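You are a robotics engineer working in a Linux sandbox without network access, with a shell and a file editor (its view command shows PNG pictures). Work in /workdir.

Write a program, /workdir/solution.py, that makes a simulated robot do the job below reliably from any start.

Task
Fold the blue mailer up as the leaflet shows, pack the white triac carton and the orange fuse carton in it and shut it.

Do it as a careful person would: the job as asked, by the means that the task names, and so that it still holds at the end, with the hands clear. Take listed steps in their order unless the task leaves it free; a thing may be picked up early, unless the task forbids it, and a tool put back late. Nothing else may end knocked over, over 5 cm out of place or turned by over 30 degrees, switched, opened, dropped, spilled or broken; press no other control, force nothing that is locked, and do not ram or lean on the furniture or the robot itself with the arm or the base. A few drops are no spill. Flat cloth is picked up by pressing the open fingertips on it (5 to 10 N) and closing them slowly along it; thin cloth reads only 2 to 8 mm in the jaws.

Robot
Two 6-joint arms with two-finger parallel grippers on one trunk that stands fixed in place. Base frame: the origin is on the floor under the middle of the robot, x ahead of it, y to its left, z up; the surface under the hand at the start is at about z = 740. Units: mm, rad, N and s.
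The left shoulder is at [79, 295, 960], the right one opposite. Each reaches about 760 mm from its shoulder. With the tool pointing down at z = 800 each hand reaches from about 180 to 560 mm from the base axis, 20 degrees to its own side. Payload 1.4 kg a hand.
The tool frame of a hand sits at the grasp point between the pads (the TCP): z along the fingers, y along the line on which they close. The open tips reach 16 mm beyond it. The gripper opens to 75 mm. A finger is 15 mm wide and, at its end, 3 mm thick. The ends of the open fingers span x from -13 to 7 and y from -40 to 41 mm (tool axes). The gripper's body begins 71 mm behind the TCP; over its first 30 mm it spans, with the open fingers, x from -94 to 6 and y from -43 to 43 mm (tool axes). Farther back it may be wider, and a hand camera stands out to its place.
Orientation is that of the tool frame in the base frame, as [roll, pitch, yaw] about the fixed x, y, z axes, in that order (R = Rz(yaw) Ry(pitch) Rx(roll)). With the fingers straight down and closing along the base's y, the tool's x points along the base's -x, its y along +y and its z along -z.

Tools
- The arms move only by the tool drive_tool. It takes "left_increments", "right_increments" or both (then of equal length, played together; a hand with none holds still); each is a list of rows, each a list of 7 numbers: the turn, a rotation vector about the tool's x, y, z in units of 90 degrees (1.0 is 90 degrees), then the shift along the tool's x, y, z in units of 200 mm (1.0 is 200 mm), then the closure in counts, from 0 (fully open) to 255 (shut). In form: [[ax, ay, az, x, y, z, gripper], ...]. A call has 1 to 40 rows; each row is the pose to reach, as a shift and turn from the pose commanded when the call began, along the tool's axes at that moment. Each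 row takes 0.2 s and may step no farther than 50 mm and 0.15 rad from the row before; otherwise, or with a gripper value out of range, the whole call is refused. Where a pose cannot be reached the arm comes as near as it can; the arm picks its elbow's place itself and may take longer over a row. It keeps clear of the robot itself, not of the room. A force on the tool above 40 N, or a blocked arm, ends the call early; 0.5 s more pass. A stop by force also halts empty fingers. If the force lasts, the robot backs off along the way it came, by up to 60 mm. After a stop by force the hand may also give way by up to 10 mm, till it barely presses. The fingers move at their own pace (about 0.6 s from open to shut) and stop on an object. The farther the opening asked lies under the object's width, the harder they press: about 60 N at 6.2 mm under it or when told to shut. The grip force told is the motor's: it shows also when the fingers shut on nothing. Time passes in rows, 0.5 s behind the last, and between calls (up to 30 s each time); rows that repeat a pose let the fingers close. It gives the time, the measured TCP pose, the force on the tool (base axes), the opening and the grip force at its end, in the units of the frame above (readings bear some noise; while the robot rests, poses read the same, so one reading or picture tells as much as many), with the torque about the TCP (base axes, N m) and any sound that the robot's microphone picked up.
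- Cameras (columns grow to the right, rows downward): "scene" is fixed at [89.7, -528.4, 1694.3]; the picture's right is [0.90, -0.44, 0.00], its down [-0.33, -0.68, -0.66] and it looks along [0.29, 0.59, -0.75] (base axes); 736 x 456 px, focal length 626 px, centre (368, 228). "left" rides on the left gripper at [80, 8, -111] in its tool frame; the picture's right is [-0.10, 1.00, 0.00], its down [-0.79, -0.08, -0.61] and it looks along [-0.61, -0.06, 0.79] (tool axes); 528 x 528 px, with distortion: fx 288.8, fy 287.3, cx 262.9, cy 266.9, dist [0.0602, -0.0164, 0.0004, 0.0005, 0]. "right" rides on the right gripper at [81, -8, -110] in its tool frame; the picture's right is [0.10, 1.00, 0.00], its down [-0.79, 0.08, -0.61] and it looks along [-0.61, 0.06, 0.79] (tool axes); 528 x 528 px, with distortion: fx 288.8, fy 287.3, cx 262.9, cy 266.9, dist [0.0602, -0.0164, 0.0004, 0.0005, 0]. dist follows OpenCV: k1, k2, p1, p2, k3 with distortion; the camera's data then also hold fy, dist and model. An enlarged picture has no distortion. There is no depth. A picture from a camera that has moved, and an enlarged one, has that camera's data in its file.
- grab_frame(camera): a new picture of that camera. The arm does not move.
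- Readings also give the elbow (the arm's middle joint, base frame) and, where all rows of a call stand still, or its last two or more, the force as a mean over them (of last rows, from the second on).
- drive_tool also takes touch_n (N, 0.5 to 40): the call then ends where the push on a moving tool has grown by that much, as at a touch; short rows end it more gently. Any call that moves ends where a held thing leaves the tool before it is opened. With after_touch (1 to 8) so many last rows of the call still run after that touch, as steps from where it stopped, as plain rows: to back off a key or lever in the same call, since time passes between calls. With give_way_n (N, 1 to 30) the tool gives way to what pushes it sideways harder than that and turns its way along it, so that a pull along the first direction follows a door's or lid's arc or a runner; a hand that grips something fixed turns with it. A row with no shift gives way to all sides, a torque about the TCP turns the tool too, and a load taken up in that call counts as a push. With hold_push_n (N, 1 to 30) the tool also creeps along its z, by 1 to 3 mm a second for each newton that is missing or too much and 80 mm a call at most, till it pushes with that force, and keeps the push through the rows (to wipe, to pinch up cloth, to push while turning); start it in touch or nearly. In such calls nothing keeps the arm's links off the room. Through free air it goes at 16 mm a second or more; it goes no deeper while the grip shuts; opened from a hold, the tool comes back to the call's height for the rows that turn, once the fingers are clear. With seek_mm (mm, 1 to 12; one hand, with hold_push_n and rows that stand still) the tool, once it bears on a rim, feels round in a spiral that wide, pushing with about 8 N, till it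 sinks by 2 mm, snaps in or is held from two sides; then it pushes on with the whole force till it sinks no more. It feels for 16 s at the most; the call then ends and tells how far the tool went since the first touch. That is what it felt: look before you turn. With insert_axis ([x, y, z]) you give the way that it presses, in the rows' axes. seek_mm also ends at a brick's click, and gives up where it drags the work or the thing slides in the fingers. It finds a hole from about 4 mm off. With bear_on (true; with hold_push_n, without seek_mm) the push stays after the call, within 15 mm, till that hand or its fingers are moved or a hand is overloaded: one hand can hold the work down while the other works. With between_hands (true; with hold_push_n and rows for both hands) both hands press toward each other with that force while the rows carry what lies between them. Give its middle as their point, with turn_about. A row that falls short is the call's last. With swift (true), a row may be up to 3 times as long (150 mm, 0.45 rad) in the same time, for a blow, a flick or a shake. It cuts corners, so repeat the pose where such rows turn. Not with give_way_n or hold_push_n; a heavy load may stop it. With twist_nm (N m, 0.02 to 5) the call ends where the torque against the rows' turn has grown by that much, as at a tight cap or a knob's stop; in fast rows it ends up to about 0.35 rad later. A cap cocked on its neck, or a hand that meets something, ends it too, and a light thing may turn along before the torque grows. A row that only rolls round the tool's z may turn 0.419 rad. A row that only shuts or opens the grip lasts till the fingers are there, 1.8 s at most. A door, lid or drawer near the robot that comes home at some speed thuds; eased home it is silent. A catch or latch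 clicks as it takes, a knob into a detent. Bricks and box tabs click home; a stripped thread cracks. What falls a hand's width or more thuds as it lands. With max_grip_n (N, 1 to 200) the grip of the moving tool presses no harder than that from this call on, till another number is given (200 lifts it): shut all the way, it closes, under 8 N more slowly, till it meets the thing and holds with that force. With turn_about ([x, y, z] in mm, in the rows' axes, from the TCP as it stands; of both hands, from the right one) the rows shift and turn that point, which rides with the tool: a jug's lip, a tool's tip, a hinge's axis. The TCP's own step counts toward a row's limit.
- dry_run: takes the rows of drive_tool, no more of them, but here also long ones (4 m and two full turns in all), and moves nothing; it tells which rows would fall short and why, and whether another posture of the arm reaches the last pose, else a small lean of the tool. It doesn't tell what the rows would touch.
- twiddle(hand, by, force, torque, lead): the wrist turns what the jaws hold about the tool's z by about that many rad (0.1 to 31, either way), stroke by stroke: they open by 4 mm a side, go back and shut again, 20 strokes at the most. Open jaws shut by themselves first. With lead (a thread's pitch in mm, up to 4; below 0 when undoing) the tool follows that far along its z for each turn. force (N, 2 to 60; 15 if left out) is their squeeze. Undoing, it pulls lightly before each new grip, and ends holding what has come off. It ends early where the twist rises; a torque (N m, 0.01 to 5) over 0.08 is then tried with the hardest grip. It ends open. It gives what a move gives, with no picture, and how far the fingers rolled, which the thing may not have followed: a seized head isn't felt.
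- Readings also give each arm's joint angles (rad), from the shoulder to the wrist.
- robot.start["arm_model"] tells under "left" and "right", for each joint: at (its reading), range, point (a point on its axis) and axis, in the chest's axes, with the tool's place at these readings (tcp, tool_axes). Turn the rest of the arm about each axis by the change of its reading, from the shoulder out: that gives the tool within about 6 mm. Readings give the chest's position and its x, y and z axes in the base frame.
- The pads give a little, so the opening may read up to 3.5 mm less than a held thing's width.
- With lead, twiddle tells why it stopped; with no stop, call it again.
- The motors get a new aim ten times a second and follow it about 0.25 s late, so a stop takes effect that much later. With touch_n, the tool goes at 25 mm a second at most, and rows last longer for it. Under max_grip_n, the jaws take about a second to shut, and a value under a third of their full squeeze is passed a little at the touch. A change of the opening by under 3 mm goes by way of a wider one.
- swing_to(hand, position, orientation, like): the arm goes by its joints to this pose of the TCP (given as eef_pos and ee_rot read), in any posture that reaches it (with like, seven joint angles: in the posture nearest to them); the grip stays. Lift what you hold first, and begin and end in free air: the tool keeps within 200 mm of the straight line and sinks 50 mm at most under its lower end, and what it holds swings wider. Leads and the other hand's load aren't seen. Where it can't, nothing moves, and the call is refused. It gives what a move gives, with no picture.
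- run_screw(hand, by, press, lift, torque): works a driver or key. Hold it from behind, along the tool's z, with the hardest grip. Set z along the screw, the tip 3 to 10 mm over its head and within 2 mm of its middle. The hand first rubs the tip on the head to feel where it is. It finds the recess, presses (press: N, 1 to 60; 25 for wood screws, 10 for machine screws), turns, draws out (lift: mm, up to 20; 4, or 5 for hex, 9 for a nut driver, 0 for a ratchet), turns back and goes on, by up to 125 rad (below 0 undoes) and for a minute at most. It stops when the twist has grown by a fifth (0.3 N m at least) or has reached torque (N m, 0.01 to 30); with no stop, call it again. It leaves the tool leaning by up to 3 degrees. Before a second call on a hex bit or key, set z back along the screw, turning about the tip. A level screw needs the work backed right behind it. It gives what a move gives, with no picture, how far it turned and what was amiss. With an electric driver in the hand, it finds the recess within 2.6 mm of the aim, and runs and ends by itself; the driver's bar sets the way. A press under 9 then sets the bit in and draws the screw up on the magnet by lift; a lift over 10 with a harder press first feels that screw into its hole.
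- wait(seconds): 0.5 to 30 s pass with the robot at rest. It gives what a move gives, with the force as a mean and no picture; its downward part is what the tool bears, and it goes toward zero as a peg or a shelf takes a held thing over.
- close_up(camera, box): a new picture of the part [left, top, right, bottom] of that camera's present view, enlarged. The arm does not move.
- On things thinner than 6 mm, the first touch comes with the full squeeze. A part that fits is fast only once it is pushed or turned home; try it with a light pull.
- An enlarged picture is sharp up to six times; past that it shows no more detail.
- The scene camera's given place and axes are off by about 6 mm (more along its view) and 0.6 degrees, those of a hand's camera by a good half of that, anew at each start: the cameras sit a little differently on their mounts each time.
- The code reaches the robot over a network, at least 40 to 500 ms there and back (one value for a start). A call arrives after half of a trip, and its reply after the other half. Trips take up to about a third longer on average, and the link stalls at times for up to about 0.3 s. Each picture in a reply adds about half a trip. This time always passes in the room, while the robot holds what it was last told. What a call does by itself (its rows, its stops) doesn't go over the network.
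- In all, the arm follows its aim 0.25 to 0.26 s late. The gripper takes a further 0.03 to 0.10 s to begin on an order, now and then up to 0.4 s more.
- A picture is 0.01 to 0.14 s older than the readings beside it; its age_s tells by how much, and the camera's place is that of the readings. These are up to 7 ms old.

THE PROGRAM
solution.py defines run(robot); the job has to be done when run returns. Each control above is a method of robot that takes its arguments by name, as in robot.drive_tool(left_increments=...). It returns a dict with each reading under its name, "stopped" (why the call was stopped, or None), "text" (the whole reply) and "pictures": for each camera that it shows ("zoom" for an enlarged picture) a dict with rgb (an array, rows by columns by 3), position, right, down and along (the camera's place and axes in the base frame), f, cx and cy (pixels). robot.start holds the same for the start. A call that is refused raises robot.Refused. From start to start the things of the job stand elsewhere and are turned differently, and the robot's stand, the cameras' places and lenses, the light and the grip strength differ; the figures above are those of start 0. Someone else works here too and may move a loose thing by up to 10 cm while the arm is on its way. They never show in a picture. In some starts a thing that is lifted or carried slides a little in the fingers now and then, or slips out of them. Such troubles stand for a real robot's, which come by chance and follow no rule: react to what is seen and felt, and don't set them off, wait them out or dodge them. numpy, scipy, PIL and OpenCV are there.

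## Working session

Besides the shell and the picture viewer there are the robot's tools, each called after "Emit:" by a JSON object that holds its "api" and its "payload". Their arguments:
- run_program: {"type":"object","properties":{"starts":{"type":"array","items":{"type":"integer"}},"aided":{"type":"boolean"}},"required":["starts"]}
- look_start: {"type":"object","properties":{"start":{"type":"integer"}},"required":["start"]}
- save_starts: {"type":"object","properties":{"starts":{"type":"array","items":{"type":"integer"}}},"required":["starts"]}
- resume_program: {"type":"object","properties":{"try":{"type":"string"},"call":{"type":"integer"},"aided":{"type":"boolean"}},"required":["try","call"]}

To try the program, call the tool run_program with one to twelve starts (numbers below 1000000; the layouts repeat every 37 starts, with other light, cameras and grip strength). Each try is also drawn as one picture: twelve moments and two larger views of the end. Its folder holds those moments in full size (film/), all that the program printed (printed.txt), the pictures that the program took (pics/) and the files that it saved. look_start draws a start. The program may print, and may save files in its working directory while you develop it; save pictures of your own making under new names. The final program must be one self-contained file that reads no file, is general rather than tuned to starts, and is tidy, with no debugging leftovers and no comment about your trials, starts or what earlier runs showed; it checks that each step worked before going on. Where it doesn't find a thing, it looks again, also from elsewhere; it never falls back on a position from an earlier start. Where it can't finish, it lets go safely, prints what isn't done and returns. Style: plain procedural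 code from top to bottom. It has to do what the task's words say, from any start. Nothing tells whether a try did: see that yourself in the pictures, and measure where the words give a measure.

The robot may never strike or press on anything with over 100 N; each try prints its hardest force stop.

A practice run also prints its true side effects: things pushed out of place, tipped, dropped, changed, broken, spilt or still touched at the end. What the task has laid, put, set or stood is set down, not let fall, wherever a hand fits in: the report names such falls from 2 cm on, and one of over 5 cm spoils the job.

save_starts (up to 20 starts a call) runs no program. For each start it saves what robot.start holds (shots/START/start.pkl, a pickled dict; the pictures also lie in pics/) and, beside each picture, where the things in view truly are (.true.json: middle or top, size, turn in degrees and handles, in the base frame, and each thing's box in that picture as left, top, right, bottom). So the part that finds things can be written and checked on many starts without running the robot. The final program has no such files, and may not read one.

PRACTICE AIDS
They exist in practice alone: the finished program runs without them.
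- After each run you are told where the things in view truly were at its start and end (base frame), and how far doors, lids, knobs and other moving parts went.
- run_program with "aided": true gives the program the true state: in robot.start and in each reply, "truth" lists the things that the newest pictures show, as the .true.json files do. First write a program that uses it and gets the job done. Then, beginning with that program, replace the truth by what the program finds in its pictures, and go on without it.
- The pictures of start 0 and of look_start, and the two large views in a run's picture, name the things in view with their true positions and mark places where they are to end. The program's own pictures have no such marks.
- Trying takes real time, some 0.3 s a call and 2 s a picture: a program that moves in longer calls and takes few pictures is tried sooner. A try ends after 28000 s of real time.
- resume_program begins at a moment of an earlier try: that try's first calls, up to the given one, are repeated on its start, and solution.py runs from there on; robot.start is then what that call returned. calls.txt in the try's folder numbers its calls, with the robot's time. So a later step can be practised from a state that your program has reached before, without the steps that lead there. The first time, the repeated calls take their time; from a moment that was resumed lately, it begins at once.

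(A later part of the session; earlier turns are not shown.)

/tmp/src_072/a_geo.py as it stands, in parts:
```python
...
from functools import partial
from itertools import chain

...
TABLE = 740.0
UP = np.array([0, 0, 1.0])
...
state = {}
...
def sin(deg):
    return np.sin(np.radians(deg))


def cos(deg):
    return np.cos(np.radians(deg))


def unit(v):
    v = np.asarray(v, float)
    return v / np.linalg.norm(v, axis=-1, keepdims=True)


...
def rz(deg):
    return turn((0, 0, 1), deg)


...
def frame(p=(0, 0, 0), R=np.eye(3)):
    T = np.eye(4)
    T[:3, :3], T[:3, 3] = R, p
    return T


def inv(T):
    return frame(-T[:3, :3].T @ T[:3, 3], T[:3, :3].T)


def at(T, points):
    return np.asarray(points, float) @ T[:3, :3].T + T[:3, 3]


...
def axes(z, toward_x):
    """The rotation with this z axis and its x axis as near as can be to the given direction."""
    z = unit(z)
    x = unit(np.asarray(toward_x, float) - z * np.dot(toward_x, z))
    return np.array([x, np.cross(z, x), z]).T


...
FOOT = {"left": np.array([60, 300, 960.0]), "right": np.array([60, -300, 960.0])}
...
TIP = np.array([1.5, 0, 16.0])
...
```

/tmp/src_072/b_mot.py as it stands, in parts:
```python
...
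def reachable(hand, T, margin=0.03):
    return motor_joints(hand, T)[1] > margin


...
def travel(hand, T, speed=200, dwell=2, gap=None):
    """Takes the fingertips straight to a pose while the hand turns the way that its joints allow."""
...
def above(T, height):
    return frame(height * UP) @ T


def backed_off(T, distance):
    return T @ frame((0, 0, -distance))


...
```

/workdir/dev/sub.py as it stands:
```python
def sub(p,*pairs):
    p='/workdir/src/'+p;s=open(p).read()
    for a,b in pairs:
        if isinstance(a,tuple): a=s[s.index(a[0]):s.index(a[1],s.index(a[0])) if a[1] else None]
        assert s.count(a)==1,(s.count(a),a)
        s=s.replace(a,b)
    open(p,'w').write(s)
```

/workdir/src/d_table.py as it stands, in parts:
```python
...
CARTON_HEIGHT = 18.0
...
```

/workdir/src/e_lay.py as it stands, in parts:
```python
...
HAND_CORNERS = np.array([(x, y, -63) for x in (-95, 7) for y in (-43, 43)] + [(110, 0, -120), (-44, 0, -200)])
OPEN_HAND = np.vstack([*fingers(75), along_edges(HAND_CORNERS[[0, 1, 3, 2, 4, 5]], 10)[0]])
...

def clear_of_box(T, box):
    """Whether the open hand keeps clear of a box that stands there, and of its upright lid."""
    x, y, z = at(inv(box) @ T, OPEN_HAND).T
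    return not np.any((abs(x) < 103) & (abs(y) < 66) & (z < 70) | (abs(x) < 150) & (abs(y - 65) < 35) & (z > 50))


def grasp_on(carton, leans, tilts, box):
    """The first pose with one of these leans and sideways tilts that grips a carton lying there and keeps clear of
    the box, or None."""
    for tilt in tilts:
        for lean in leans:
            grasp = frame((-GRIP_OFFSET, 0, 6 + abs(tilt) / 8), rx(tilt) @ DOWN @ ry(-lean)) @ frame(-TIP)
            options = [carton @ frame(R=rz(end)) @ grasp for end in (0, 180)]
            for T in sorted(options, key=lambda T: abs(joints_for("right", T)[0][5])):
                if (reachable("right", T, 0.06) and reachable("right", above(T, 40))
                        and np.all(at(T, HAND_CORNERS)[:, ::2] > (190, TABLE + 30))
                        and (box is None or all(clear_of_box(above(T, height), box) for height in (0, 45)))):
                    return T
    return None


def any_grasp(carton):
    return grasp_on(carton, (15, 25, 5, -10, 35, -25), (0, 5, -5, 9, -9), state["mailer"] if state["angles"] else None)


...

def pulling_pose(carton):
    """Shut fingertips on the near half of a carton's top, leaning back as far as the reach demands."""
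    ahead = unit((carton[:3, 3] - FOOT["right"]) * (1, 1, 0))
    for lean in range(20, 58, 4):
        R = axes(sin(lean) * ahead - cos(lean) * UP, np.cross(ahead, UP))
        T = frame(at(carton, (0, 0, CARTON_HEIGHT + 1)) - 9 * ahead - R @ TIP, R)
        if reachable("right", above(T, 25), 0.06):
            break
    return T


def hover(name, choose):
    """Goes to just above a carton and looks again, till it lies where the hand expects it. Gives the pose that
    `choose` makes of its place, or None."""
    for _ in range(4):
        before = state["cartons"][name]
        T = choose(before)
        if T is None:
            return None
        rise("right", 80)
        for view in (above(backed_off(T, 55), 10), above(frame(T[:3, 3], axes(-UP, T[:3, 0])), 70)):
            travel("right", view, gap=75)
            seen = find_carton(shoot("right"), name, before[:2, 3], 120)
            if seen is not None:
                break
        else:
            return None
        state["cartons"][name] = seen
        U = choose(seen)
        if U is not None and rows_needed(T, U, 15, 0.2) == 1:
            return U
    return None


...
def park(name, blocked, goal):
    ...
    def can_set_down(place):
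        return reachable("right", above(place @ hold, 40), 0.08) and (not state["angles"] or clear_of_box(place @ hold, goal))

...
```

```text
truly, at the start (base frame, mm): blue mailer middle [368.0, 197.0, 741.0], turned -80.0 degrees; white triac carton middle [314.0, -40.0, 749.0], turned 117.0 degrees; blue mailer inside top [372.0, 198.0, 743.0], turned -80.0 degrees; orange fuse carton middle [589.0, 28.0, 749.0], turned -171.0 degrees; scrap tray middle [335.0, -355.0, 751.0], turned -90.0 degrees; blue mailer left wall top middle [342.0, 353.0, 741.0], turned to 0.0 degrees (shut 90.0, open 0.0); blue mailer left outer wall middle [347.0, 320.0, 741.0], turned to -0.0 degrees (shut 90.0, open 0.0); blue mailer left inner wall middle [336.0, 386.0, 741.0], turned to 0.0 degrees (shut 90.0, open 0.0); blue mailer left back ear middle [433.0, 325.0, 741.0], turned to 0.0 degrees (shut 90.0, open 0.0); blue mailer left front ear middle [264.0, 296.0, 741.0], turned to -0.0 degrees (shut 90.0, open 0.0); cartridge fuse middle [369.0, -530.0, 751.0], turned -90.0 degrees; fuse rest middle [390.0, -530.0, 745.0], turned -90.0 degrees; blue mailer left lid wing middle [521.0, 330.0, 741.0], turned to 0.0 degrees (shut 90.0, open 0.0); cartridge fuse middle [413.0, -530.0, 751.0], turned -90.0 degrees; red thumb nut middle [503.0, -320.0, 790.0], turned -90.0 degrees; blue mailer back wall middle [454.0, 212.0, 741.0], turned to -0.0 degrees (shut 90.0, open 0.0)
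truly, at the end (base frame, mm): white triac carton middle [399.0, 150.0, 752.0], turned -1.0 degrees; scrap tray middle [335.0, -355.0, 751.0], turned -90.0 degrees; cartridge fuse middle [369.0, -530.0, 751.0], turned -90.0 degrees; fuse rest middle [390.0, -530.0, 745.0], turned -90.0 degrees; cartridge fuse middle [413.0, -530.0, 751.0], turned -90.0 degrees; ring choke middle [365.0, -600.0, 746.0], turned -90.0 degrees; blue mailer left wall top middle [395.0, 205.0, 803.0], turned to 80.6 degrees (shut 90.0, open 0.0); blue mailer left front ear middle [362.0, 206.0, 772.0], turned to 89.5 degrees (shut 90.0, open 0.0); blue mailer left outer wall middle [395.0, 208.0, 772.0], turned to 89.6 degrees (shut 90.0, open 0.0); blue mailer left inner wall middle [395.0, 201.0, 774.0], turned to 98.7 degrees (shut 90.0, open 0.0); blue mailer left lid wing middle [398.0, 197.0, 778.0], turned to 90.5 degrees (shut 90.0, open 0.0); red thumb nut middle [503.0, -320.0, 790.0], turned -90.0 degrees; ring choke middle [425.0, -600.0, 746.0], turned -90.0 degrees; scorched processor middle [335.0, -175.0, 757.0], turned -90.0 degrees; triac module middle [365.0, -665.0, 757.0], turned -90.0 degrees; chip stand middle [335.0, -175.0, 747.0], turned -90.0 degrees
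truly, parts that move: blue mailer left wall top turns from 90 (shut) to 0 (open) degrees: 0 at the start, 0 to 98.7 on the way, 80.6 at the end; blue mailer left outer wall turns from 90 (shut) to 0 (open) degrees: -0 at the start, -0.2 to 90.4 on the way, 89.6 at the end; blue mailer left inner wall turns from 90 (shut) to 0 (open) degrees: 0 at the start, 0 to 109.9 on the way, 98.7 at the end; blue mailer left back ear turns from 90 (shut) to 0 (open) degrees: 0 at the start, -27.8 to 149.6 on the way, 89.5 at the end; blue mailer left front ear turns from 90 (shut) to 0 (open) degrees: -0 at the start, -27.8 to 149.6 on the way, 89.5 at the end; blue mailer left lid wing turns from 90 (shut) to 0 (open) degrees: 0 at the start, 0 to 160.3 on the way, 90.5 at the end; blue mailer back wall turns from 90 (shut) to 0 (open) degrees: -0 at the start, -0 to 148.1 on the way, 88.9 at the end; blue mailer right outer wall turns from 90 (shut) to 0 (open) degrees: -0 at the start, -0 to 90.4 on the way, 89.5 at the end
The mailer is folded, packed and shut.

start 86: the program ran to its end; ended at 1056 s after 561 calls; force stops 1, the hardest at 40 N; side effects: none; picture: runs/074_start86/film.png
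truly, at the start (base frame, mm): blue mailer middle [373.0, 213.0, 741.0], turned -107.0 degrees; white triac carton middle [450.0, -176.0, 749.0], turned -105.0 degrees; blue mailer inside top [377.0, 212.0, 743.0], turned -107.0 degrees; orange fuse carton middle [554.0, -33.0, 749.0], turned -46.0 degrees; blue mailer front wall middle [290.0, 239.0, 741.0], turned to 0.0 degrees (shut 90.0, open 0.0); scrap tray middle [335.0, -405.0, 751.0], turned -90.0 degrees; red thumb nut middle [503.0, -370.0, 790.0], turned -90.0 degrees; cartridge fuse middle [369.0, -580.0, 751.0], turned -90.0 degrees; cartridge fuse middle [413.0, -580.0, 751.0], turned -90.0 degrees; blue mailer left front ear middle [326.0, 349.0, 741.0], turned to -0.0 degrees (shut 90.0, open 0.0); fuse rest middle [390.0, -580.0, 745.0], turned -90.0 degrees; blue mailer right front ear middle [257.0, 130.0, 741.0], turned to -0.0 degrees (shut 90.0, open 0.0); blue mailer left outer wall middle [410.0, 332.0, 741.0], turned to -0.0 degrees (shut 90.0, open 0.0); blue mailer right outer wall middle [336.0, 95.0, 741.0], turned to -0.0 degrees (shut 90.0, open 0.0); blue mailer back wall middle [456.0, 187.0, 741.0], turned to -0.0 degrees (shut 90.0, open 0.0); finned cooler middle [503.0, -320.0, 780.0], turned -90.0 degrees
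truly, at the end (base frame, mm): white triac carton middle [361.0, 167.0, 752.0], turned -174.0 degrees; scrap tray middle [335.0, -405.0, 751.0], turned -90.0 degrees; blue mailer left wall top middle [352.0, 223.0, 803.0], turned to 80.1 degrees (shut 90.0, open 0.0); cartridge fuse middle [369.0, -580.0, 751.0], turned -90.0 degrees; blue mailer left front ear middle [319.0, 220.0, 772.0], turned to 89.5 degrees (shut 90.0, open 0.0); scorched processor middle [335.0, -225.0, 757.0], turned -90.0 degrees; blue mailer left outer wall middle [352.0, 227.0, 772.0], turned to 89.6 degrees (shut 90.0, open 0.0); chip stand middle [335.0, -225.0, 747.0], turned -90.0 degrees; blue mailer left inner wall middle [352.0, 220.0, 774.0], turned to 99.2 degrees (shut 90.0, open 0.0); blue mailer left lid wing middle [354.0, 214.0, 778.0], turned to 93.0 degrees (shut 90.0, open 0.0); fuse rest middle [390.0, -580.0, 745.0], turned -90.0 degrees; red thumb nut middle [503.0, -370.0, 790.0], turned -90.0 degrees; cartridge fuse middle [413.0, -580.0, 751.0], turned -90.0 degrees; finned cooler middle [503.0, -320.0, 780.0], turned -90.0 degrees; processor middle [503.0, -320.0, 764.0], turned -90.0 degrees; ring choke middle [365.0, -650.0, 746.0], turned -90.0 degrees
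truly, parts that move: blue mailer front wall turns from 90 (shut) to 0 (open) degrees: 0 at the start, -0.1 to 146.2 on the way, 86.9 at the end; blue mailer left front ear turns from 90 (shut) to 0 (open) degrees: -0 at the start, -27.4 to 154.5 on the way, 89.5 at the end; blue mailer right front ear turns from 90 (shut) to 0 (open) degrees: -0 at the start, -22.7 to 153.7 on the way, 89.5 at the end; blue mailer left outer wall turns from 90 (shut) to 0 (open) degrees: -0 at the start, -0 to 90.4 on the way, 89.6 at the end; blue mailer right outer wall turns from 90 (shut) to 0 (open) degrees: -0 at the start, -0 to 90.4 on the way, 89.5 at the end; blue mailer back wall turns from 90 (shut) to 0 (open) degrees: -0 at the start, -0 to 147.4 on the way, 91.1 at the end; blue mailer left wall top turns from 90 (shut) to 0 (open) degrees: 0 at the start, 0 to 98.8 on the way, 80.1 at the end; blue mailer right back ear turns from 90 (shut) to 0 (open) degrees: 0 at the start, -27.2 to 152.7 on the way, 89.5 at the end
The mailer is folded, packed and shut.

start 87: the program ran to its end; ended at 909 s after 473 calls; force stops 0; side effects: none; picture: runs/074_start87/film.png
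truly, at the start (base frame, mm): blue mailer middle [394.0, 130.0, 741.0], turned -93.0 degrees; white triac carton middle [532.0, -106.0, 749.0], turned 108.0 degrees; blue mailer inside top [398.0, 130.0, 743.0], turned -93.0 degrees; orange fuse carton middle [369.0, -143.0, 749.0], turned -178.0 degrees; blue mailer right inner wall middle [385.0, -60.0, 741.0], turned to 0.0 degrees (shut 90.0, open 0.0); blue mailer right wall top middle [387.0, -27.0, 741.0], turned to 0.0 degrees (shut 90.0, open 0.0); blue mailer front wall middle [308.0, 135.0, 741.0], turned to 0.0 degrees (shut 90.0, open 0.0); blue mailer right front ear middle [303.0, 20.0, 741.0], turned to -0.0 degrees (shut 90.0, open 0.0); blue mailer right outer wall middle [388.0, 7.0, 741.0], turned to -0.0 degrees (shut 90.0, open 0.0); scorched processor middle [335.0, -275.0, 757.0], turned -90.0 degrees; blue mailer left front ear middle [314.0, 249.0, 741.0], turned to -0.0 degrees (shut 90.0, open 0.0); chip stand middle [335.0, -275.0, 747.0], turned -90.0 degrees; blue mailer left outer wall middle [400.0, 254.0, 741.0], turned to -0.0 degrees (shut 90.0, open 0.0); blue mailer right back ear middle [474.0, 12.0, 741.0], turned to 0.0 degrees (shut 90.0, open 0.0); blue mailer back wall middle [481.0, 126.0, 741.0], turned to -0.0 degrees (shut 90.0, open 0.0); blue mailer left wall top middle [402.0, 288.0, 741.0], turned to 0.0 degrees (shut 90.0, open 0.0)
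truly, at the end (base frame, mm): scrap tray middle [335.0, -455.0, 751.0], turned -90.0 degrees; scorched processor middle [335.0, -275.0, 757.0], turned -90.0 degrees; chip stand middle [335.0, -275.0, 747.0], turned -90.0 degrees; blue mailer left wall top middle [391.0, 217.0, 803.0], turned to 81.7 degrees (shut 90.0, open 0.0); blue mailer left front ear middle [359.0, 215.0, 772.0], turned to 89.5 degrees (shut 90.0, open 0.0); blue mailer left outer wall middle [391.0, 220.0, 772.0], turned to 89.6 degrees (shut 90.0, open 0.0); red thumb nut middle [503.0, -420.0, 790.0], turned -90.0 degrees; blue mailer left inner wall middle [392.0, 213.0, 773.0], turned to 97.5 degrees (shut 90.0, open 0.0); blue mailer left lid wing middle [392.0, 209.0, 778.0], turned to 90.8 degrees (shut 90.0, open 0.0); finned cooler middle [503.0, -370.0, 780.0], turned -90.0 degrees; cartridge fuse middle [369.0, -630.0, 751.0], turned -90.0 degrees; red thumb nut middle [503.0, -320.0, 790.0], turned -90.0 degrees; processor middle [503.0, -370.0, 764.0], turned -90.0 degrees; mainboard middle [495.0, -370.0, 760.0], turned -90.0 degrees; fuse rest middle [390.0, -630.0, 745.0], turned -90.0 degrees; cartridge fuse middle [413.0, -630.0, 751.0], turned -90.0 degrees
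truly, parts that move: blue mailer right inner wall turns from 90 (shut) to 0 (open) degrees: 0 at the start, -0.1 to 112.3 on the way, 93.9 at the end; blue mailer right wall top turns from 90 (shut) to 0 (open) degrees: 0 at the start, -0.2 to 98.9 on the way, 85.4 at the end; blue mailer front wall turns from 90 (shut) to 0 (open) degrees: 0 at the start, 0 to 146 on the way, 87.2 at the end; blue mailer right front ear turns from 90 (shut) to 0 (open) degrees: -0 at the start, -19.3 to 147.8 on the way, 89.5 at the end; blue mailer right outer wall turns from 90 (shut) to 0 (open) degrees: -0 at the start, -0 to 90.4 on the way, 89.6 at the end; blue mailer left front ear turns from 90 (shut) to 0 (open) degrees: -0 at the start, -26.9 to 154 on the way, 89.5 at the end; blue mailer left outer wall turns from 90 (shut) to 0 (open) degrees: -0 at the start, -0 to 90.4 on the way, 89.6 at the end; blue mailer right back ear turns from 90 (shut) to 0 (open) degrees: 0 at the start, -27.7 to 152.8 on the way, 89.5 at the end
The mailer is folded, packed and shut.

start 88: the program ran to its end; ended at 974 s after 482 calls; force stops 0; side effects: none; picture: runs/074_start88/film.png
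truly, at the start (base frame, mm): blue mailer middle [353.0, 217.0, 741.0], turned -89.0 degrees; white triac carton middle [314.0, -62.0, 749.0], turned -84.0 degrees; blue mailer inside top [357.0, 217.0, 743.0], turned -89.0 degrees; orange fuse carton middle [563.0, -55.0, 749.0], turned 113.0 degrees; cartridge fuse middle [369.0, -530.0, 751.0], turned -90.0 degrees; cartridge fuse middle [413.0, -530.0, 751.0], turned -90.0 degrees; scrap tray middle [335.0, -355.0, 751.0], turned -90.0 degrees; fuse rest middle [390.0, -530.0, 745.0], turned -90.0 degrees; ring choke middle [365.0, -600.0, 746.0], turned -90.0 degrees; blue mailer left front ear middle [265.0, 331.0, 741.0], turned to -0.0 degrees (shut 90.0, open 0.0); blue mailer front wall middle [266.0, 216.0, 741.0], turned to -0.0 degrees (shut 90.0, open 0.0); ring choke middle [425.0, -600.0, 746.0], turned -90.0 degrees; finned cooler middle [503.0, -270.0, 780.0], turned -90.0 degrees; blue mailer left outer wall middle [351.0, 341.0, 741.0], turned to -0.0 degrees (shut 90.0, open 0.0); blue mailer left wall top middle [350.0, 375.0, 741.0], turned to 0.0 degrees (shut 90.0, open 0.0); mainboard middle [495.0, -270.0, 760.0], turned -90.0 degrees
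truly, at the end (base frame, mm): scrap tray middle [335.0, -355.0, 751.0], turned -90.0 degrees; cartridge fuse middle [369.0, -530.0, 751.0], turned -90.0 degrees; fuse rest middle [390.0, -530.0, 745.0], turned -90.0 degrees; cartridge fuse middle [413.0, -530.0, 751.0], turned -90.0 degrees; ring choke middle [365.0, -600.0, 746.0], turned -90.0 degrees; blue mailer left wall top middle [397.0, 210.0, 803.0], turned to 80.4 degrees (shut 90.0, open 0.0); blue mailer left front ear middle [364.0, 209.0, 772.0], turned to 89.5 degrees (shut 90.0, open 0.0); blue mailer left outer wall middle [397.0, 213.0, 772.0], turned to 89.6 degrees (shut 90.0, open 0.0); red thumb nut middle [503.0, -320.0, 790.0], turned -90.0 degrees; blue mailer left inner wall middle [397.0, 206.0, 774.0], turned to 98.8 degrees (shut 90.0, open 0.0); blue mailer left lid wing middle [398.0, 201.0, 778.0], turned to 90.8 degrees (shut 90.0, open 0.0); ring choke middle [425.0, -600.0, 746.0], turned -90.0 degrees; scorched processor middle [335.0, -175.0, 757.0], turned -90.0 degrees; triac module middle [365.0, -665.0, 757.0], turned -90.0 degrees; chip stand middle [335.0, -175.0, 747.0], turned -90.0 degrees; finned cooler middle [503.0, -270.0, 780.0], turned -90.0 degrees
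truly, parts that move: blue mailer left front ear turns from 90 (shut) to 0 (open) degrees: -0 at the start, -26.8 to 149.9 on the way, 89.5 at the end; blue mailer front wall turns from 90 (shut) to 0 (open) degrees: -0 at the start, -0 to 146 on the way, 87.2 at the end; blue mailer left outer wall turns from 90 (shut) to 0 (open) degrees: -0 at the start, -0 to 90.4 on the way, 89.6 at the end; blue mailer left wall top turns from 90 (shut) to 0 (open) degrees: 0 at the start, 0 to 98.6 on the way, 80.4 at the end; blue mailer left inner wall turns from 90 (shut) to 0 (open) degrees: 0 at the start, 0 to 110.4 on the way, 98.8 at the end; blue mailer right back ear turns from 90 (shut) to 0 (open) degrees: 0 at the start, -27.8 to 151.8 on the way, 89.5 at the end; blue mailer right outer wall turns from 90 (shut) to 0 (open) degrees: -0 at the start, -0 to 90.4 on the way, 89.6 at the end; blue mailer right wall top turns from 90 (shut) to 0 (open) degrees: 0 at the start, 0 to 99.3 on the way, 84 at the end
The mailer is folded, packed and shut.

start 89: the program ran to its end; ended at 937 s after 467 calls; force stops 0; side effects: none; picture: runs/074_start89/film.png
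truly, at the start (base frame, mm): blue mailer middle [395.0, 89.0, 741.0], turned -86.0 degrees; white triac carton middle [431.0, -225.0, 749.0], turned -122.0 degrees; blue mailer inside top [399.0, 89.0, 743.0], turned -86.0 degrees; orange fuse carton middle [676.0, -140.0, 749.0], turned 146.0 degrees; blue mailer left outer wall middle [387.0, 212.0, 741.0], turned to -0.0 degrees (shut 90.0, open 0.0); blue mailer left front ear middle [302.0, 197.0, 741.0], turned to -0.0 degrees (shut 90.0, open 0.0); blue mailer left wall top middle [384.0, 246.0, 741.0], turned to 0.0 degrees (shut 90.0, open 0.0); blue mailer front wall middle [309.0, 82.0, 741.0], turned to -0.0 degrees (shut 90.0, open 0.0); blue mailer left inner wall middle [382.0, 279.0, 741.0], turned to 0.0 degrees (shut 90.0, open 0.0); blue mailer left back ear middle [473.0, 209.0, 741.0], turned to 0.0 degrees (shut 90.0, open 0.0); blue mailer right front ear middle [318.0, -32.0, 741.0], turned to -0.0 degrees (shut 90.0, open 0.0); blue mailer right inner wall middle [409.0, -102.0, 741.0], turned to 0.0 degrees (shut 90.0, open 0.0); blue mailer back wall middle [482.0, 95.0, 741.0], turned to -0.0 degrees (shut 90.0, open 0.0); blue mailer right wall top middle [407.0, -69.0, 741.0], turned to 0.0 degrees (shut 90.0, open 0.0); blue mailer right outer wall middle [404.0, -35.0, 741.0], turned to -0.0 degrees (shut 90.0, open 0.0); scorched processor middle [385.0, -325.0, 757.0], turned -90.0 degrees
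truly, at the end (base frame, mm): white triac carton middle [385.0, 157.0, 752.0], turned -176.0 degrees; scorched processor middle [385.0, -325.0, 757.0], turned -90.0 degrees; scrap tray middle [385.0, -505.0, 751.0], turned -90.0 degrees; chip stand middle [385.0, -325.0, 747.0], turned -90.0 degrees; blue mailer left wall top middle [374.0, 213.0, 803.0], turned to 80.6 degrees (shut 90.0, open 0.0); blue mailer left front ear middle [341.0, 210.0, 772.0], turned to 89.5 degrees (shut 90.0, open 0.0); blue mailer left outer wall middle [374.0, 216.0, 772.0], turned to 89.6 degrees (shut 90.0, open 0.0); blue mailer left inner wall middle [375.0, 209.0, 774.0], turned to 98.7 degrees (shut 90.0, open 0.0); blue mailer left lid wing middle [375.0, 204.0, 778.0], turned to 91.2 degrees (shut 90.0, open 0.0); red thumb nut middle [553.0, -370.0, 790.0], turned -90.0 degrees; red thumb nut middle [553.0, -470.0, 790.0], turned -90.0 degrees; finned cooler middle [553.0, -420.0, 780.0], turned -90.0 degrees; processor middle [553.0, -420.0, 764.0], turned -90.0 degrees; mainboard middle [545.0, -420.0, 760.0], turned -90.0 degrees; blue mailer front wall middle [323.0, 119.0, 772.0], turned to 86.9 degrees (shut 90.0, open 0.0); cartridge fuse middle [419.0, -680.0, 751.0], turned -90.0 degrees
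truly, parts that move: blue mailer left outer wall turns from 90 (shut) to 0 (open) degrees: -0 at the start, -0.9 to 90.4 on the way, 89.6 at the end; blue mailer left front ear turns from 90 (shut) to 0 (open) degrees: -0 at the start, -24.7 to 153.8 on the way, 89.5 at the end; blue mailer left wall top turns from 90 (shut) to 0 (open) degrees: 0 at the start, 0 to 98.1 on the way, 80.6 at the end; blue mailer front wall turns from 90 (shut) to 0 (open) degrees: -0 at the start, -0.4 to 145.2 on the way, 86.9 at the end; blue mailer left inner wall turns from 90 (shut) to 0 (open) degrees: 0 at the start, 0 to 110.2 on the way, 98.7 at the end; blue mailer left back ear turns from 90 (shut) to 0 (open) degrees: 0 at the start, -27.7 to 152.8 on the way, 89.5 at the end; blue mailer right front ear turns from 90 (shut) to 0 (open) degrees: -0 at the start, -17.8 to 152.7 on the way, 89.5 at the end; blue mailer right inner wall turns from 90 (shut) to 0 (open) degrees: 0 at the start, -0.1 to 109.1 on the way, 96.4 at the end
The mailer is folded, packed and shut.

start 90: the program ran to its end; ended at 1142 s after 538 calls; force stops 1, the hardest at 40 N; side effects: none; picture: runs/074_start90/film.png
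truly, at the start (base frame, mm): blue mailer middle [344.0, 189.0, 741.0], turned -91.0 degrees; white triac carton middle [406.0, -176.0, 749.0], turned -93.0 degrees; blue mailer inside top [348.0, 189.0, 743.0], turned -91.0 degrees; orange fuse carton middle [537.0, -52.0, 749.0], turned 33.0 degrees; scrap tray middle [335.0, -405.0, 751.0], turned -90.0 degrees; red thumb nut middle [503.0, -370.0, 790.0], turned -90.0 degrees; cartridge fuse middle [369.0, -580.0, 751.0], turned -90.0 degrees; cartridge fuse middle [413.0, -580.0, 751.0], turned -90.0 degrees; fuse rest middle [390.0, -580.0, 745.0], turned -90.0 degrees; finned cooler middle [503.0, -320.0, 780.0], turned -90.0 degrees; blue mailer front wall middle [258.0, 190.0, 741.0], turned to -0.0 degrees (shut 90.0, open 0.0); mainboard middle [495.0, -320.0, 760.0], turned -90.0 degrees; red thumb nut middle [503.0, -270.0, 790.0], turned -90.0 degrees; ring choke middle [365.0, -650.0, 746.0], turned -90.0 degrees; blue mailer right front ear middle [257.0, 75.0, 741.0], turned to -0.0 degrees (shut 90.0, open 0.0); ring choke middle [425.0, -650.0, 746.0], turned -90.0 degrees
truly, at the end (base frame, mm): blue mailer middle [378.0, 313.0, 741.0], turned -106.0 degrees; white triac carton middle [405.0, 344.0, 752.0], turned 164.0 degrees; orange fuse carton middle [421.0, 101.0, 749.0], turned 4.0 degrees; scrap tray middle [335.0, -405.0, 751.0], turned -90.0 degrees; blue mailer left front ear middle [370.0, 409.0, 773.0], turned to 89.5 degrees (shut 90.0, open 0.0); blue mailer front wall middle [321.0, 329.0, 772.0], turned to 84.5 degrees (shut 90.0, open 0.0); blue mailer left wall top middle [403.0, 399.0, 803.0], turned to 81.0 degrees (shut 90.0, open 0.0); blue mailer left inner wall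 middle [402.0, 396.0, 774.0], turned to 98.2 degrees (shut 90.0, open 0.0); blue mailer left outer wall middle [404.0, 403.0, 772.0], turned to 89.6 degrees (shut 90.0, open 0.0); blue mailer left lid wing middle [471.0, 394.0, 858.0], turned to 0.1 degrees (shut 90.0, open 0.0); blue mailer tuck flap middle [449.0, 292.0, 938.0], turned to -0.0 degrees (shut 90.0, open 0.0); blue mailer lid middle [442.0, 294.0, 857.0], turned to 0.4 degrees (shut 90.0, open 0.0); blue mailer right front ear middle [320.0, 236.0, 773.0], turned to 89.5 degrees (shut 90.0, open 0.0); blue mailer right wall top middle [353.0, 226.0, 803.0], turned to 80.7 degrees (shut 90.0, open 0.0); cartridge fuse middle [369.0, -580.0, 751.0], turned -90.0 degrees; scorched processor middle [335.0, -225.0, 757.0], turned -90.0 degrees
truly, parts that move: blue mailer front wall turns from 90 (shut) to 0 (open) degrees: -0 at the start, -0 to 145.1 on the way, 84.5 at the end; blue mailer right front ear turns from 90 (shut) to 0 (open) degrees: -0 at the start, -17.1 to 150.3 on the way, 89.5 at the end; blue mailer right outer wall turns from 90 (shut) to 0 (open) degrees: -0 at the start, -0 to 90.4 on the way, 89.6 at the end; blue mailer right back ear turns from 90 (shut) to 0 (open) degrees: 0 at the start, -25.7 to 152.1 on the way, 89.5 at the end; blue mailer back wall turns from 90 (shut) to 0 (open) degrees: -0 at the start, -0 to 147 on the way, 84.7 at the end; blue mailer right wall top turns from 90 (shut) to 0 (open) degrees: 0 at the start, -0.1 to 97.9 on the way, 80.7 at the end; blue mailer right lid wing turns from 90 (shut) to 0 (open) degrees: 0 at the start, -11.1 to 11.1 on the way, -1.2 at the end; blue mailer lid turns from 90 (shut) to 0 (open) degrees: -0 at the start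, -4.8 to 7.6 on the way, 0.4 at the end
Not done: shut the lid (the left hand cannot reach [358. 448. 854.]).
```

```bash
cd /workdir; sed -n '/SAVED box/,$p' runs/074_start90/log.txt | cut -c1-200 | head -150
```

```text
SAVED box call 374 t 848.6
rest:688 #375 l [-294 -122  164] off [ 0 -1  0] F [0 0 0] g74.8/0 
look_at:700 #376 r [305 -98 191] off [ 0 -2  1] F [0 0 0] g75.0/0 
look_at:700 #378 r [284  44 186] off [ 2 -3 -2] F [ 0 -1  2] g75.0/0 
look_at:700 #380 r [386 111 182] off [3 2 1] F [0 0 0] g75.0/0 
look_at:700 #382 r [ 446 -121  190] off [-2 -3  0] F [0 0 1] g75.0/0 
hover:970 #384 r [328  41  66] off [ 0 -1  0] F [0 0 0] g75.0/0 
take:999 #386 r [321  65  14] off [-1  0  0] F [0 0 0] g75.0/0 
take:1001 #387 r [322  63   4] off [-1 -3 -2] F [0 0 1] g75.0/0 
take:1002 #388 r [322  62   4] off [-1 -3 -2] F [0 0 1] g47.6/26 
pick_up:1014 #389 r [322  62  43] off [-1 -3 -3] F [0 0 1] g47.6/26 white[512, -169, 786, -164, 0]
carry:991 #390 r [193 -20  46] off [ 3 -5 -4] F [0 1 0] g47.6/26 white[418, -51, 790, -174, 5]
carry:991 #391 r [142 -19  76] off [ 2 -4 -4] F [0 0 1] g47.6/26 white[414, 0, 821, -174, 5]
carry:991 #392 r [ 46 -18  76] off [ 2 -3 -4] F [ 1 -1  2] g47.6/26 white[406, 95, 821, -174, 6]
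carry:991 #393 r [ 38 -10  43] off [ 3 -3 -3] F [0 0 1] g47.6/26 white[413, 105, 788, -174, 6]
carry:991 #394 r [-33  -5  19] off [ 2 -2 -5] F [0 0 1] g47.6/26 white[409, 170, 758, -174, 6]
set_down:1024 #395 r [-33  -7  10] off [ 2 -4  0] F [-1  2 -4] g47.6/26 white[410, 173, 756, -174, 5]
set_down:1025 #396 r [-33  -7   5] off [ 2 -4 -5] F [ 0  0 -2] g56.4/0 blue[405, 141, 741, -85, 0] white[410, 175, 752, -175, 0]
set_down:1027 #397 r [-38  -2  43] off [-3  1  3] F [-1  1 -2] g56.6/0 
put_inside:1723 #398 r [ 31 -35 118] off [ 1  0 -2] F [0 0 0] g56.6/0 
put_inside:1724 #399 r [ 32 -35 117] off [ 2  0 -3] F [0 0 0] g74.6/0 
view_box:1320 #400 r [ 64 -29 166] off [ 0  0 -2] F [0 0 1] g74.6/0 
view_box:1320 #402 r [103 -69 183] off [1 1 0] F [-1  1 -1] g74.6/0 
  MEASURE #403 r True moved [-1.3  1.5 -0.9] {} err [-1.9  3.6 -0.7]
stand_by:1313 #404 r [220 -21 127] off [ 0 -1 -3] F [ 1 -1  2] g74.6/0 
look_at:700 #405 r [308 -92 191] off [ 0 -2  1] F [ 0  0 -1] g74.6/0 
look_at:700 #407 r [284  52 187] off [ 1 -1 -1] F [0 0 1] g74.6/0 
look_at:700 #409 r [385 118 181] off [3 2 0] F [0 0 0] g74.6/0 
look_at:700 #411 r [ 450 -112  190] off [ 0 -3  0] F [0 0 0] g74.6/0 
hover:970 #413 r [268 123  68] off [-1  2  2] F [0 0 0] g74.6/0 
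take:999 #415 r [257 142  16] off [-1  1  2] F [ 0  0 -1] g74.6/0 orange[523, -14, 749, 32, 0]
take:1001 #416 r [257 140   6] off [-1 -2  0] F [0 0 0] g74.6/0 
take:1002 #417 r [258 138   4] off [ 0 -4 -2] F [0 0 1] g0.0/9 
pick_up:1014 #418 r [257 141  44] off [-1 -1 -2] F [0 0 0] g0.0/8 
pick_up:1017 #419 r [257 141  45] off [-1 -1 -1] F [0 0 0] g75.0/0 
view_box:1319 #420 r [257 141 108] off [ 0 -1 -2] F [0 0 1] g75.0/0 
view_box:1320 #421 r [ 65 -32 164] off [ 1 -3 -4] F [1 0 1] g75.0/0 
view_box:1320 #423 r [102 -69 185] off [1 0 2] F [-1  1 -1] g75.0/0 
  MEASURE #424 r True moved [-0.6 -0.1 -0.1] {} err [-1.9  3.  -0.8]
stand_by:1313 #425 r [221 -21 129] off [ 1 -1 -1] F [0 0 0] g75.0/0 
look_at:700 #426 r [309 -90 190] off [ 1 -1  0] F [0 0 0] g75.0/0 
look_at:700 #428 r [285  48 181] off [ 3 -6 -7] F [0 0 3] g75.0/0 
look_at:700 #430 r [385 118 181] off [2 0 0] F [0 0 0] g75.0/0 
look_at:700 #432 r [ 449 -111  190] off [-2 -3  0] F [0 0 0] g75.0/0 
hover:970 #434 r [182  81  84] off [1 3 3] F [ 0 -1  0] g75.0/0 blue[405, 143, 741, -85, 0] white[409, 177, 752, -175, 0]
pull_closer:1112 #436 r [148 139  91] off [-22  44  60] F [ 1 -1 -6] g0.0/41 blue[393, 148, 745, -78, 4] lid=-3 Rwing=-4 white[393, 186, 755, -168, 4]
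pull_closer:1113 #437 r [196  46   1] off [ 11 -19 -18] F [-1  1 -2] g0.0/41 blue[380, 204, 741, -106, 0] Rwing=-1 white[408, 237, 752, 164, 0]
pull_closer:1114 #438 r [185  64  47] off [ 0 -2 -2] F [0 0 0] g0.0/41 lid=1
look_at:693 #439 r [184  64 108] off [-1 -1 -2] F [0 0 0] g0.0/41 
look_at:700 #440 r [309 -92 190] off [ 1 -3  0] F [0 0 0] g75.0/0 
look_at:700 #442 r [283  52 186] off [ 1 -2 -2] F [0 0 1] g75.0/0 
look_at:700 #444 r [385 120 183] off [2 2 2] F [ 0  1 -1] g75.0/0 
look_at:700 #446 r [ 451 -109  192] off [ 0 -1  2] F [ 0  0 -2] g75.0/0 
hover:970 #448 r [181  79  81] off [-1  1  0] F [0 0 0] g75.0/0 
pull_closer:1112 #450 r [170  93  32] off [ 0 -1  1] F [ 0  1 -1] g0.0/39 
pull_closer:1113 #451 r [185  64  17] off [ 0 -1 -2] F [ 0 -1 -3] g0.0/38 orange[502, -30, 749, 32, 0]
pull_closer:1114 #452 r [187  64  47] off [ 2 -1 -2] F [0 0 0] g0.0/38 
look_at:693 #453 r [187  66 108] off [ 2  0 -2] F [ 0 -1  1] g0.0/38 
look_at:700 #454 r [308 -91 191] off [ 0 -2  1] F [ 0  0 -1] g75.0/0 
look_at:700 #456 r [282  51 185] off [ 0 -3 -3] F [0 0 2] g75.0/0 
look_at:700 #458 r [385 119 184] off [3 1 4] F [ 0  0 -1] g75.0/0 
look_at:700 #460 r [ 451 -111  190] off [ 0 -3  0] F [0 0 0] g75.0/0 
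hover:970 #462 r [196  53  80] off [ 1 -1 -1] F [0 0 0] g75.0/0 
pull_closer:1112 #464 r [185  70  31] off [ 0 -2  0] F [0 0 1] g0.0/38 
pull_closer:1113 #465 r [200  44  17] off [-2 -2 -2] F [ 0  0 -4] g0.0/38 orange[482, -46, 749, 32, 0]
pull_closer:1114 #466 r [202  44  47] off [ 0 -2 -2] F [0 0 0] g0.0/37 
look_at:693 #467 r [201  44 108] off [-1 -2 -2] F [0 1 0] g0.0/37 
look_at:700 #468 r [309 -90 190] off [ 1 -2  0] F [0 0 0] g75.0/0 
look_at:700 #470 r [284  51 184] off [ 2 -3 -4] F [0 0 2] g75.0/0 
look_at:700 #472 r [386 119 182] off [3 1 2] F [0 0 0] g75.0/0 
look_at:700 #474 r [ 450 -110  191] off [-1 -2  1] F [0 0 0] g75.0/0 
hover:970 #476 r [220  22  60] off [ 1 -3 -1] F [0 0 0] g75.0/0 
take:999 #478 r [199  51  16] off [ 0 -1  2] F [-1  1 -1] g75.0/0 
take:1001 #479 r [200  49   6] off [ 1 -2  0] F [-1  1 -1] g75.0/0 
take:1002 #480 r [200  50   5] off [ 1 -2 -1] F [0 0 0] g44.2/27 orange[482, -48, 749, 32, 0]
pick_up:1014 #481 r [200  50  46] off [ 1 -2 -1] F [0 0 0] g27.9/0 orange[468, -47, 749, 34, 0]
pick_up:1017 #482 r [200  50  46] off [ 0 -1  0] F [-1  1 -1] g74.6/0 
look_at:693 #483 r [200  50 110] off [ 1 -2  0] F [0 0 0] g74.6/0 
look_at:700 #484 r [309 -91 191] off [ 2 -3  0] F [0 0 0] g74.6/0 
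look_at:700 #486 r [284  52 187] off [ 2 -2 -1] F [0 0 1] g74.6/0 
look_at:700 #488 r [384 118 183] off [2 0 2] F [ 0  0 -1] g74.6/0 
look_at:700 #490 r [ 450 -110  192] off [-1 -2  2] F [ 0  0 -2] g74.6/0 
hover:970 #492 r [222  13  62] off [2 0 1] F [-1  1 -1] g74.6/0 
take:999 #494 r [199  39  15] off [0 0 0] F [0 0 0] g74.6/0 
take:1001 #495 r [199  37   6] off [ 1 -2 -1] F [0 0 0] g74.6/0 
take:1002 #496 r [199  37   6] off [ 1 -2 -1] F [0 0 0] g44.2/26 
pick_up:1014 #497 r [201  36  44] off [ 2 -3 -3] F [0 0 1] g44.2/26 orange[467, -49, 785, 34, 0]
carry:991 #498 r [233 107  44] off [ 2 -3 -2] F [0 0 1] g44.2/26 orange[541, -75, 787, 32, 0]
set_down:1024 #499 r [235 101   4] off [ 3 -8 -2] F [-1  2 -4] g44.0/26 orange[536, -78, 749, 31, 0]
set_down:1025 #500 r [234 100   4] off [ 2 -9 -3] F [-1  2 -4] g53.0/0 
set_down:1027 #501 r [231 109  37] off [0 0 0] F [0 0 0] g53.0/0 
look_at:693 #502 r [232 108 109] off [ 1 -2 -1] F [0 0 0] g53.0/0 
look_at:700 #503 r [309 -91 191] off [ 1 -2  1] F [ 0  0 -1] g75.0/0 
look_at:700 #505 r [285  52 184] off [ 3 -2 -4] F [0 0 1] g75.0/0 
look_at:700 #507 r [385 119 182] off [3 1 1] F [ 0  0 -1] g75.0/0 
look_at:700 #509 r [ 450 -112  192] off [-1 -4  1] F [ 0  1 -1] g75.0/0 
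hover:970 #511 r [246  84  68] off [1 0 2] F [ 0  1 -1] g75.0/0 
take:999 #513 r [234 103  16] off [ 0 -1  2] F [ 0  0 -1] g75.0/0 
take:1001 #514 r [234 101   6] off [ 0 -2  0] F [0 0 0] g75.0/0 
take:1002 #515 r [234 101   5] off [ 0 -3 -1] F [0 0 1] g43.5/26 
pick_up:1014 #516 r [234 101  43] off [ 0 -3 -3] F [0 0 1] g43.5/26 orange[535, -77, 785, 31, 0]
carry:991 #517 r [192 -18  47] off [ 2 -3 -3] F [0 0 0] g43.5/26 orange[415, -49, 790, 4, 5]
carry:991 #518 r [144 -19  77] off [ 4 -4 -3] F [0 0 1] g43.5/26 orange[410, 0, 820, 4, 6]
carry:991 #519 r [ 49 -16  78] off [ 5 -1 -2] F [-1  0  0] g43.4/25 blue[376, 280, 741, -107, 0] Rwing=2 orange[405, 94, 820, 4, 2] white[404, 312, 752, 164, 0]
carry:991 #520 r [26  4 65] off [-9 11 19] F [ 0  0 -3] g43.4/25 blue[378, 302, 741, -105, 0] lid=-1 Rwing=-1 orange[424, 118, 809, 4, 5] white[405, 335, 752, 166, 0]
carry:991 #521 r [27 12 61] off [-8 15 23] F [ 0 -1 -3] g43.4/26 blue[378, 302, 745, -105, 3] Rwing=-3 orange[434, 116, 805, 2, 6] white[405, 335, 754, 166, 3]
set_down:1024 #522 r [42 -2  7] off [ 7  1 -3] F [ 0 -1 -1] g43.4/27 blue[378, 313, 741, -106, 0] Rwing=-1 orange[421, 99, 749, 3, 1] white[405, 344, 752, 164, 0]
set_down:1025 #523 r [42 -3  6] off [ 7  0 -4] F [ 0 -1 -1] g53.4/0 orange[421, 102, 749, 2, 0]
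set_down:1027 #524 r [39  1 39] off [ 4  4 -1] F [0 0 1] g53.4/0 orange[421, 101, 749, 4, 0]
put_inside:1723 #525 r [ 32 -36 118] off [ 2 -1 -2] F [0 0 1] g53.4/0 
put_inside:1724 #526 r [ 31 -36 120] off [ 1 -1  0] F [0 0 0] g75.0/0 
view_box:1320 #527 r [ 65 -30 166] off [ 1  0 -2] F [0 0 1] g75.0/0 
view_box:1320 #529 r [103 -71 182] off [ 1 -1 -1] F [ 0  0 -1] g75.0/0 
  MEASURE #530 r True moved [-23.5 173.1 -21.7] {} err [-3.8  2.7 -1.5]
stand_by:1313 #531 r [222 -21 129] off [ 2 -1 -1] F [0 0 0] g75.0/0 
SAVED packed call 531 t 1129.6
Not done: shut the lid (the left hand cannot reach [358. 448. 854.]).
let_go:1979 #532 l [ -66 -150  165] off [ 1 -4  1] F [0 1 1] g74.8/0 
let_go:1980 #533 l [ -66 -150  165] off [ 1 -4  1] F [0 1 1] g74.8/0 
let_go:1979 #534 r [222 -21 129] off [ 2 -1 -1] F [0 0 0] g75.0/0 
let_go:1980 #535 r [222 -21 129] off [ 2 -1 -1] F [0 0 0] g75.0/0 
let_go:1981 #536 r [222 -21 128] off [ 2 -1 -2] F [0 0 1] g75.0/0 
rest:688 #537 l [ -66 -150  165] off [ 1 -4  1] F [0 1 1] g74.8/0 
rest:688 #538 r [731 118 164] off [ 1 -1  0] F [0 0 1] g75.0/0 
```

View /workdir/runs/074_start90/film.png

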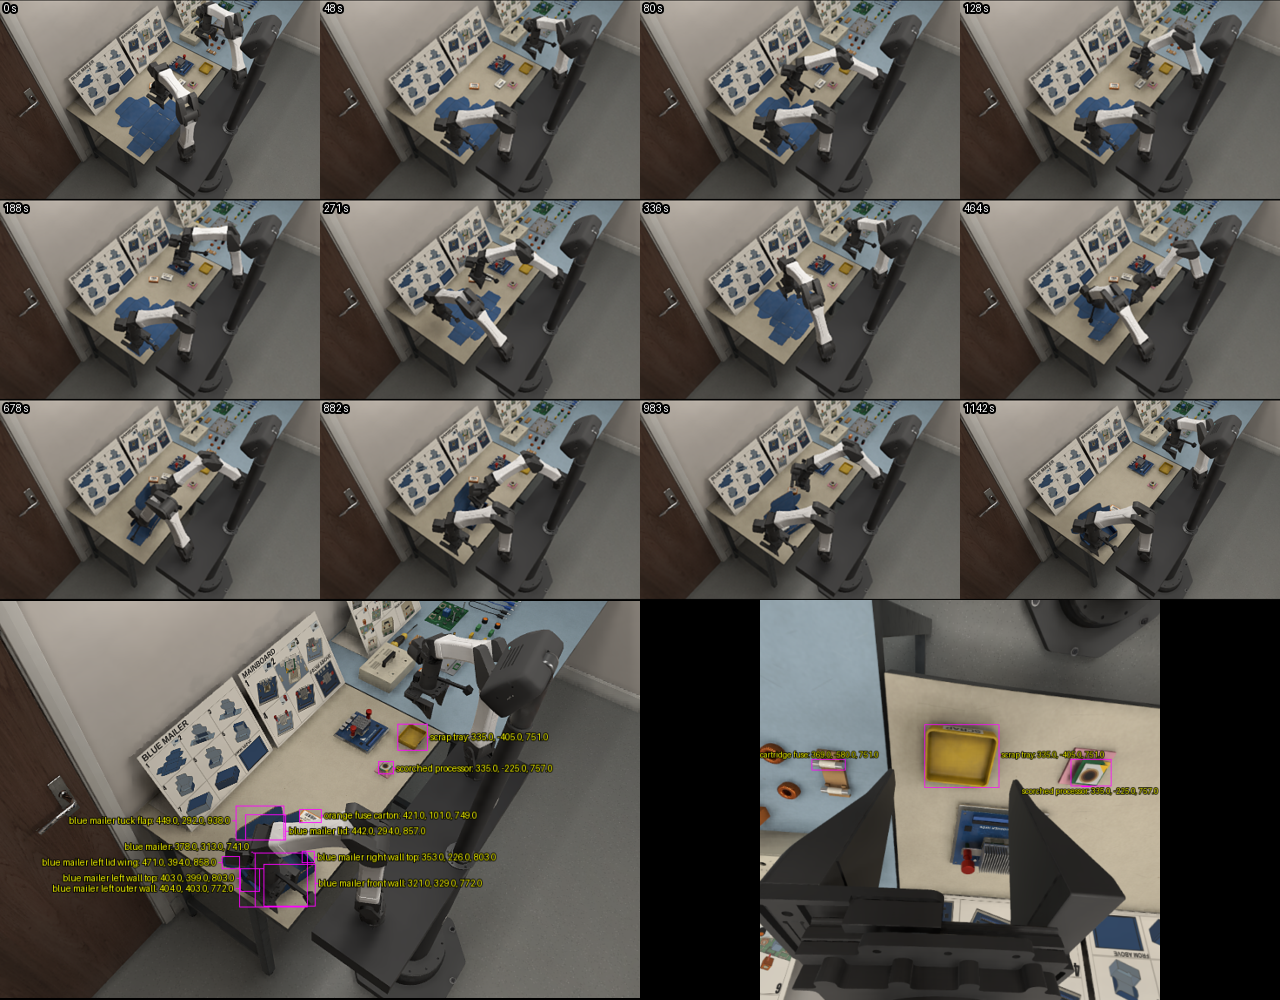

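```bash
cd /workdir; cp -r src /tmp/src_074; python3 - <<'E'
exec(open('dev/sub.py').read())
sub('a_geo.py',('from itertools import chain','from itertools import chain, product'))
sub('e_lay.py',
('''def clear_of_box(T, box):
    """Whether the open hand keeps clear of a box that stands there, and of its upright lid."""
    x, y, z = at(inv(box) @ T, OPEN_HAND).T
''','''def standing_box():
    return state["mailer"] if state["angles"] else None


def clear_of_box(T, box):
    """Whether the open hand keeps clear of a box that stands there, if any, and of its upright lid."""
    if box is None:
        return True
    x, y, z = at(inv(box) @ T, OPEN_HAND).T
'''),
('''                        and (box is None or all(clear_of_box(above(T, height), box) for height in (0, 45)))):
''','''                        and all(clear_of_box(above(T, height), box) for height in (0, 45))):
'''),
('''(0, 5, -5, 9, -9), state["mailer"] if state["angles"] else None)''','''(0, 5, -5, 9, -9), standing_box())'''),
(('def pulling_pose(carton):','def hover(name, choose):'),
'''def pulling_pose(carton):
    """Shut fingertips on the near half of a carton's top, with the hand leaning back as far as the reach demands and
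    turned as far as the box demands; or None."""
    ahead = unit((carton[:3, 3] - FOOT["right"]) * (1, 1, 0))
    for swing, roll, lean in product((0, 30, 60), (0, 45, -45, 90, -90), range(20, 66, 4)):
        way = rz(swing) @ ahead
        R = axes(sin(lean) * way - cos(lean) * UP, np.cross(way, UP)) @ rz(roll)
        T = frame(at(carton, (0, 0, CARTON_HEIGHT + 1)) - 9 * ahead - R @ TIP, R)
        if (reachable("right", above(T, 25), 0.06) and at(T, HAND_CORNERS)[:, 2].min() > TABLE + 12
                and all(clear_of_box(above(T, height), standing_box()) for height in (0, 45))):
            return T
    return None


'''),
('''        for view in (above(backed_off(T, 55), 10), above(frame(T[:3, 3], axes(-UP, T[:3, 0])), 70)):
            travel("right", view, gap=75)
''','''        upright = above(frame(T[:3, 3], axes(-UP, T[:3, 0])), 70)
        for view in (above(backed_off(T, 55), 10), upright)[:1 + clear_of_box(upright, standing_box())]:
            travel("right", view, gap=75)
'''),
('''0.08) and (not state["angles"] or clear_of_box(place @ hold, goal))''','''0.08) and clear_of_box(place @ hold, standing_box())'''),
)
E
grep -n "def hover" src/e_lay.py; ./build.sh; cat dev/parksim.py | head -30; cat dev/off.py
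```

```text
80:def hover(name, choose):
exec(open('dev/off.py').read())
import time
from multiprocessing import Pool
def one(run):
    ps=[p for p in sorted(glob.glob('/workdir/runs/%s/shot0*'%run)) if pickle.load(open(p,'rb'))['where'][:5]=='surve'][:4]
    pics=[ld(p[14:]) for p in ps]
    state['error']={h:ERROR_MEAN.copy() for h in HANDS};state['cartons']={}
    for n in CARTONS:
        for p in pics:
            T=find_carton(p,n,(430,-170),280)
            if T is not None: state['cartons'][n]=T;break
    goal=working_place();swept,hind=needed_for_folding(goal);bare0=bare_table(pics);first=dict(state['cartons'])
    log=[]
    def survey_(names): return None
    def bare_(p):
        b=bare0.copy()
        for n,T in first.items():
            if state['cartons'][n] is not T: b|=on_carton(n,at(inv(T),MAP),14)
        return b
    def pick_(name,choose):
        pick_.hold=inv(state['cartons'][name])@choose(state['cartons'][name]);return pick_.hold
    def down_(name,T):
        state['cartons'][name]=T@inv(pick_.hold);log.append('%s->%s'%(name,np.round(planar_values(state['cartons'][name])).astype(int)))
    def pull_(name,space):
        T=state['cartons'][name];state['cartons'][name]=frame(-80*unit((T[:3,3]-FOOT['right'])*(1,1,0)))@T;log.append('pull '+name)
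    globals().update(survey=survey_,bare_table=bare_,pick_up=pick_,set_down=down_,carry=lambda *a:True,pull_closer=pull_)
    t=time.time()
    try: clear_cartons(list(first),goal)
    except RuntimeError as e: log.append('FAIL')
    globals().update(bare_table=BT)
import os;os.environ['OMP_NUM_THREADS']=os.environ['OPENBLAS_NUM_THREADS']='1'
import sys,pickle,glob
exec(''.join(open(f).read() for f in sorted(glob.glob('/workdir/src/[a-y]_*.py'))))
from PIL import Image
np.set_printoptions(precision=2,suppress=True,linewidth=170)
def ld(p):
    d=pickle.load(open('/workdir/runs/'+p,'rb'))
    d['image']=cv2.GaussianBlur(d['rgb'].astype(np.float32),(0,0),0.6)
    d['image'][np.unpackbits(d['hidden']).reshape(528,528)>0]=np.nan
    state.update(mailer=d['mailer'],angles=d['angles'],table=d['table'])
    return d
def mont(ims,cols,out='/tmp/a.png',k=1):
    ims=[np.nan_to_num(np.float32(i)) for i in ims];ims=[np.clip(i*min(2.5,220/(1+np.percentile(i,98))),0,255).astype(np.uint8) for i in ims]
    while len(ims)%cols: ims.append(ims[0]*0)
    im=np.vstack([np.hstack(ims[i:i+cols]) for i in range(0,len(ims),cols)])
    Image.fromarray(cv2.resize(im,None,fx=k,fy=k,interpolation=cv2.INTER_NEAREST if k>1 else cv2.INTER_AREA)).save(out)
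```

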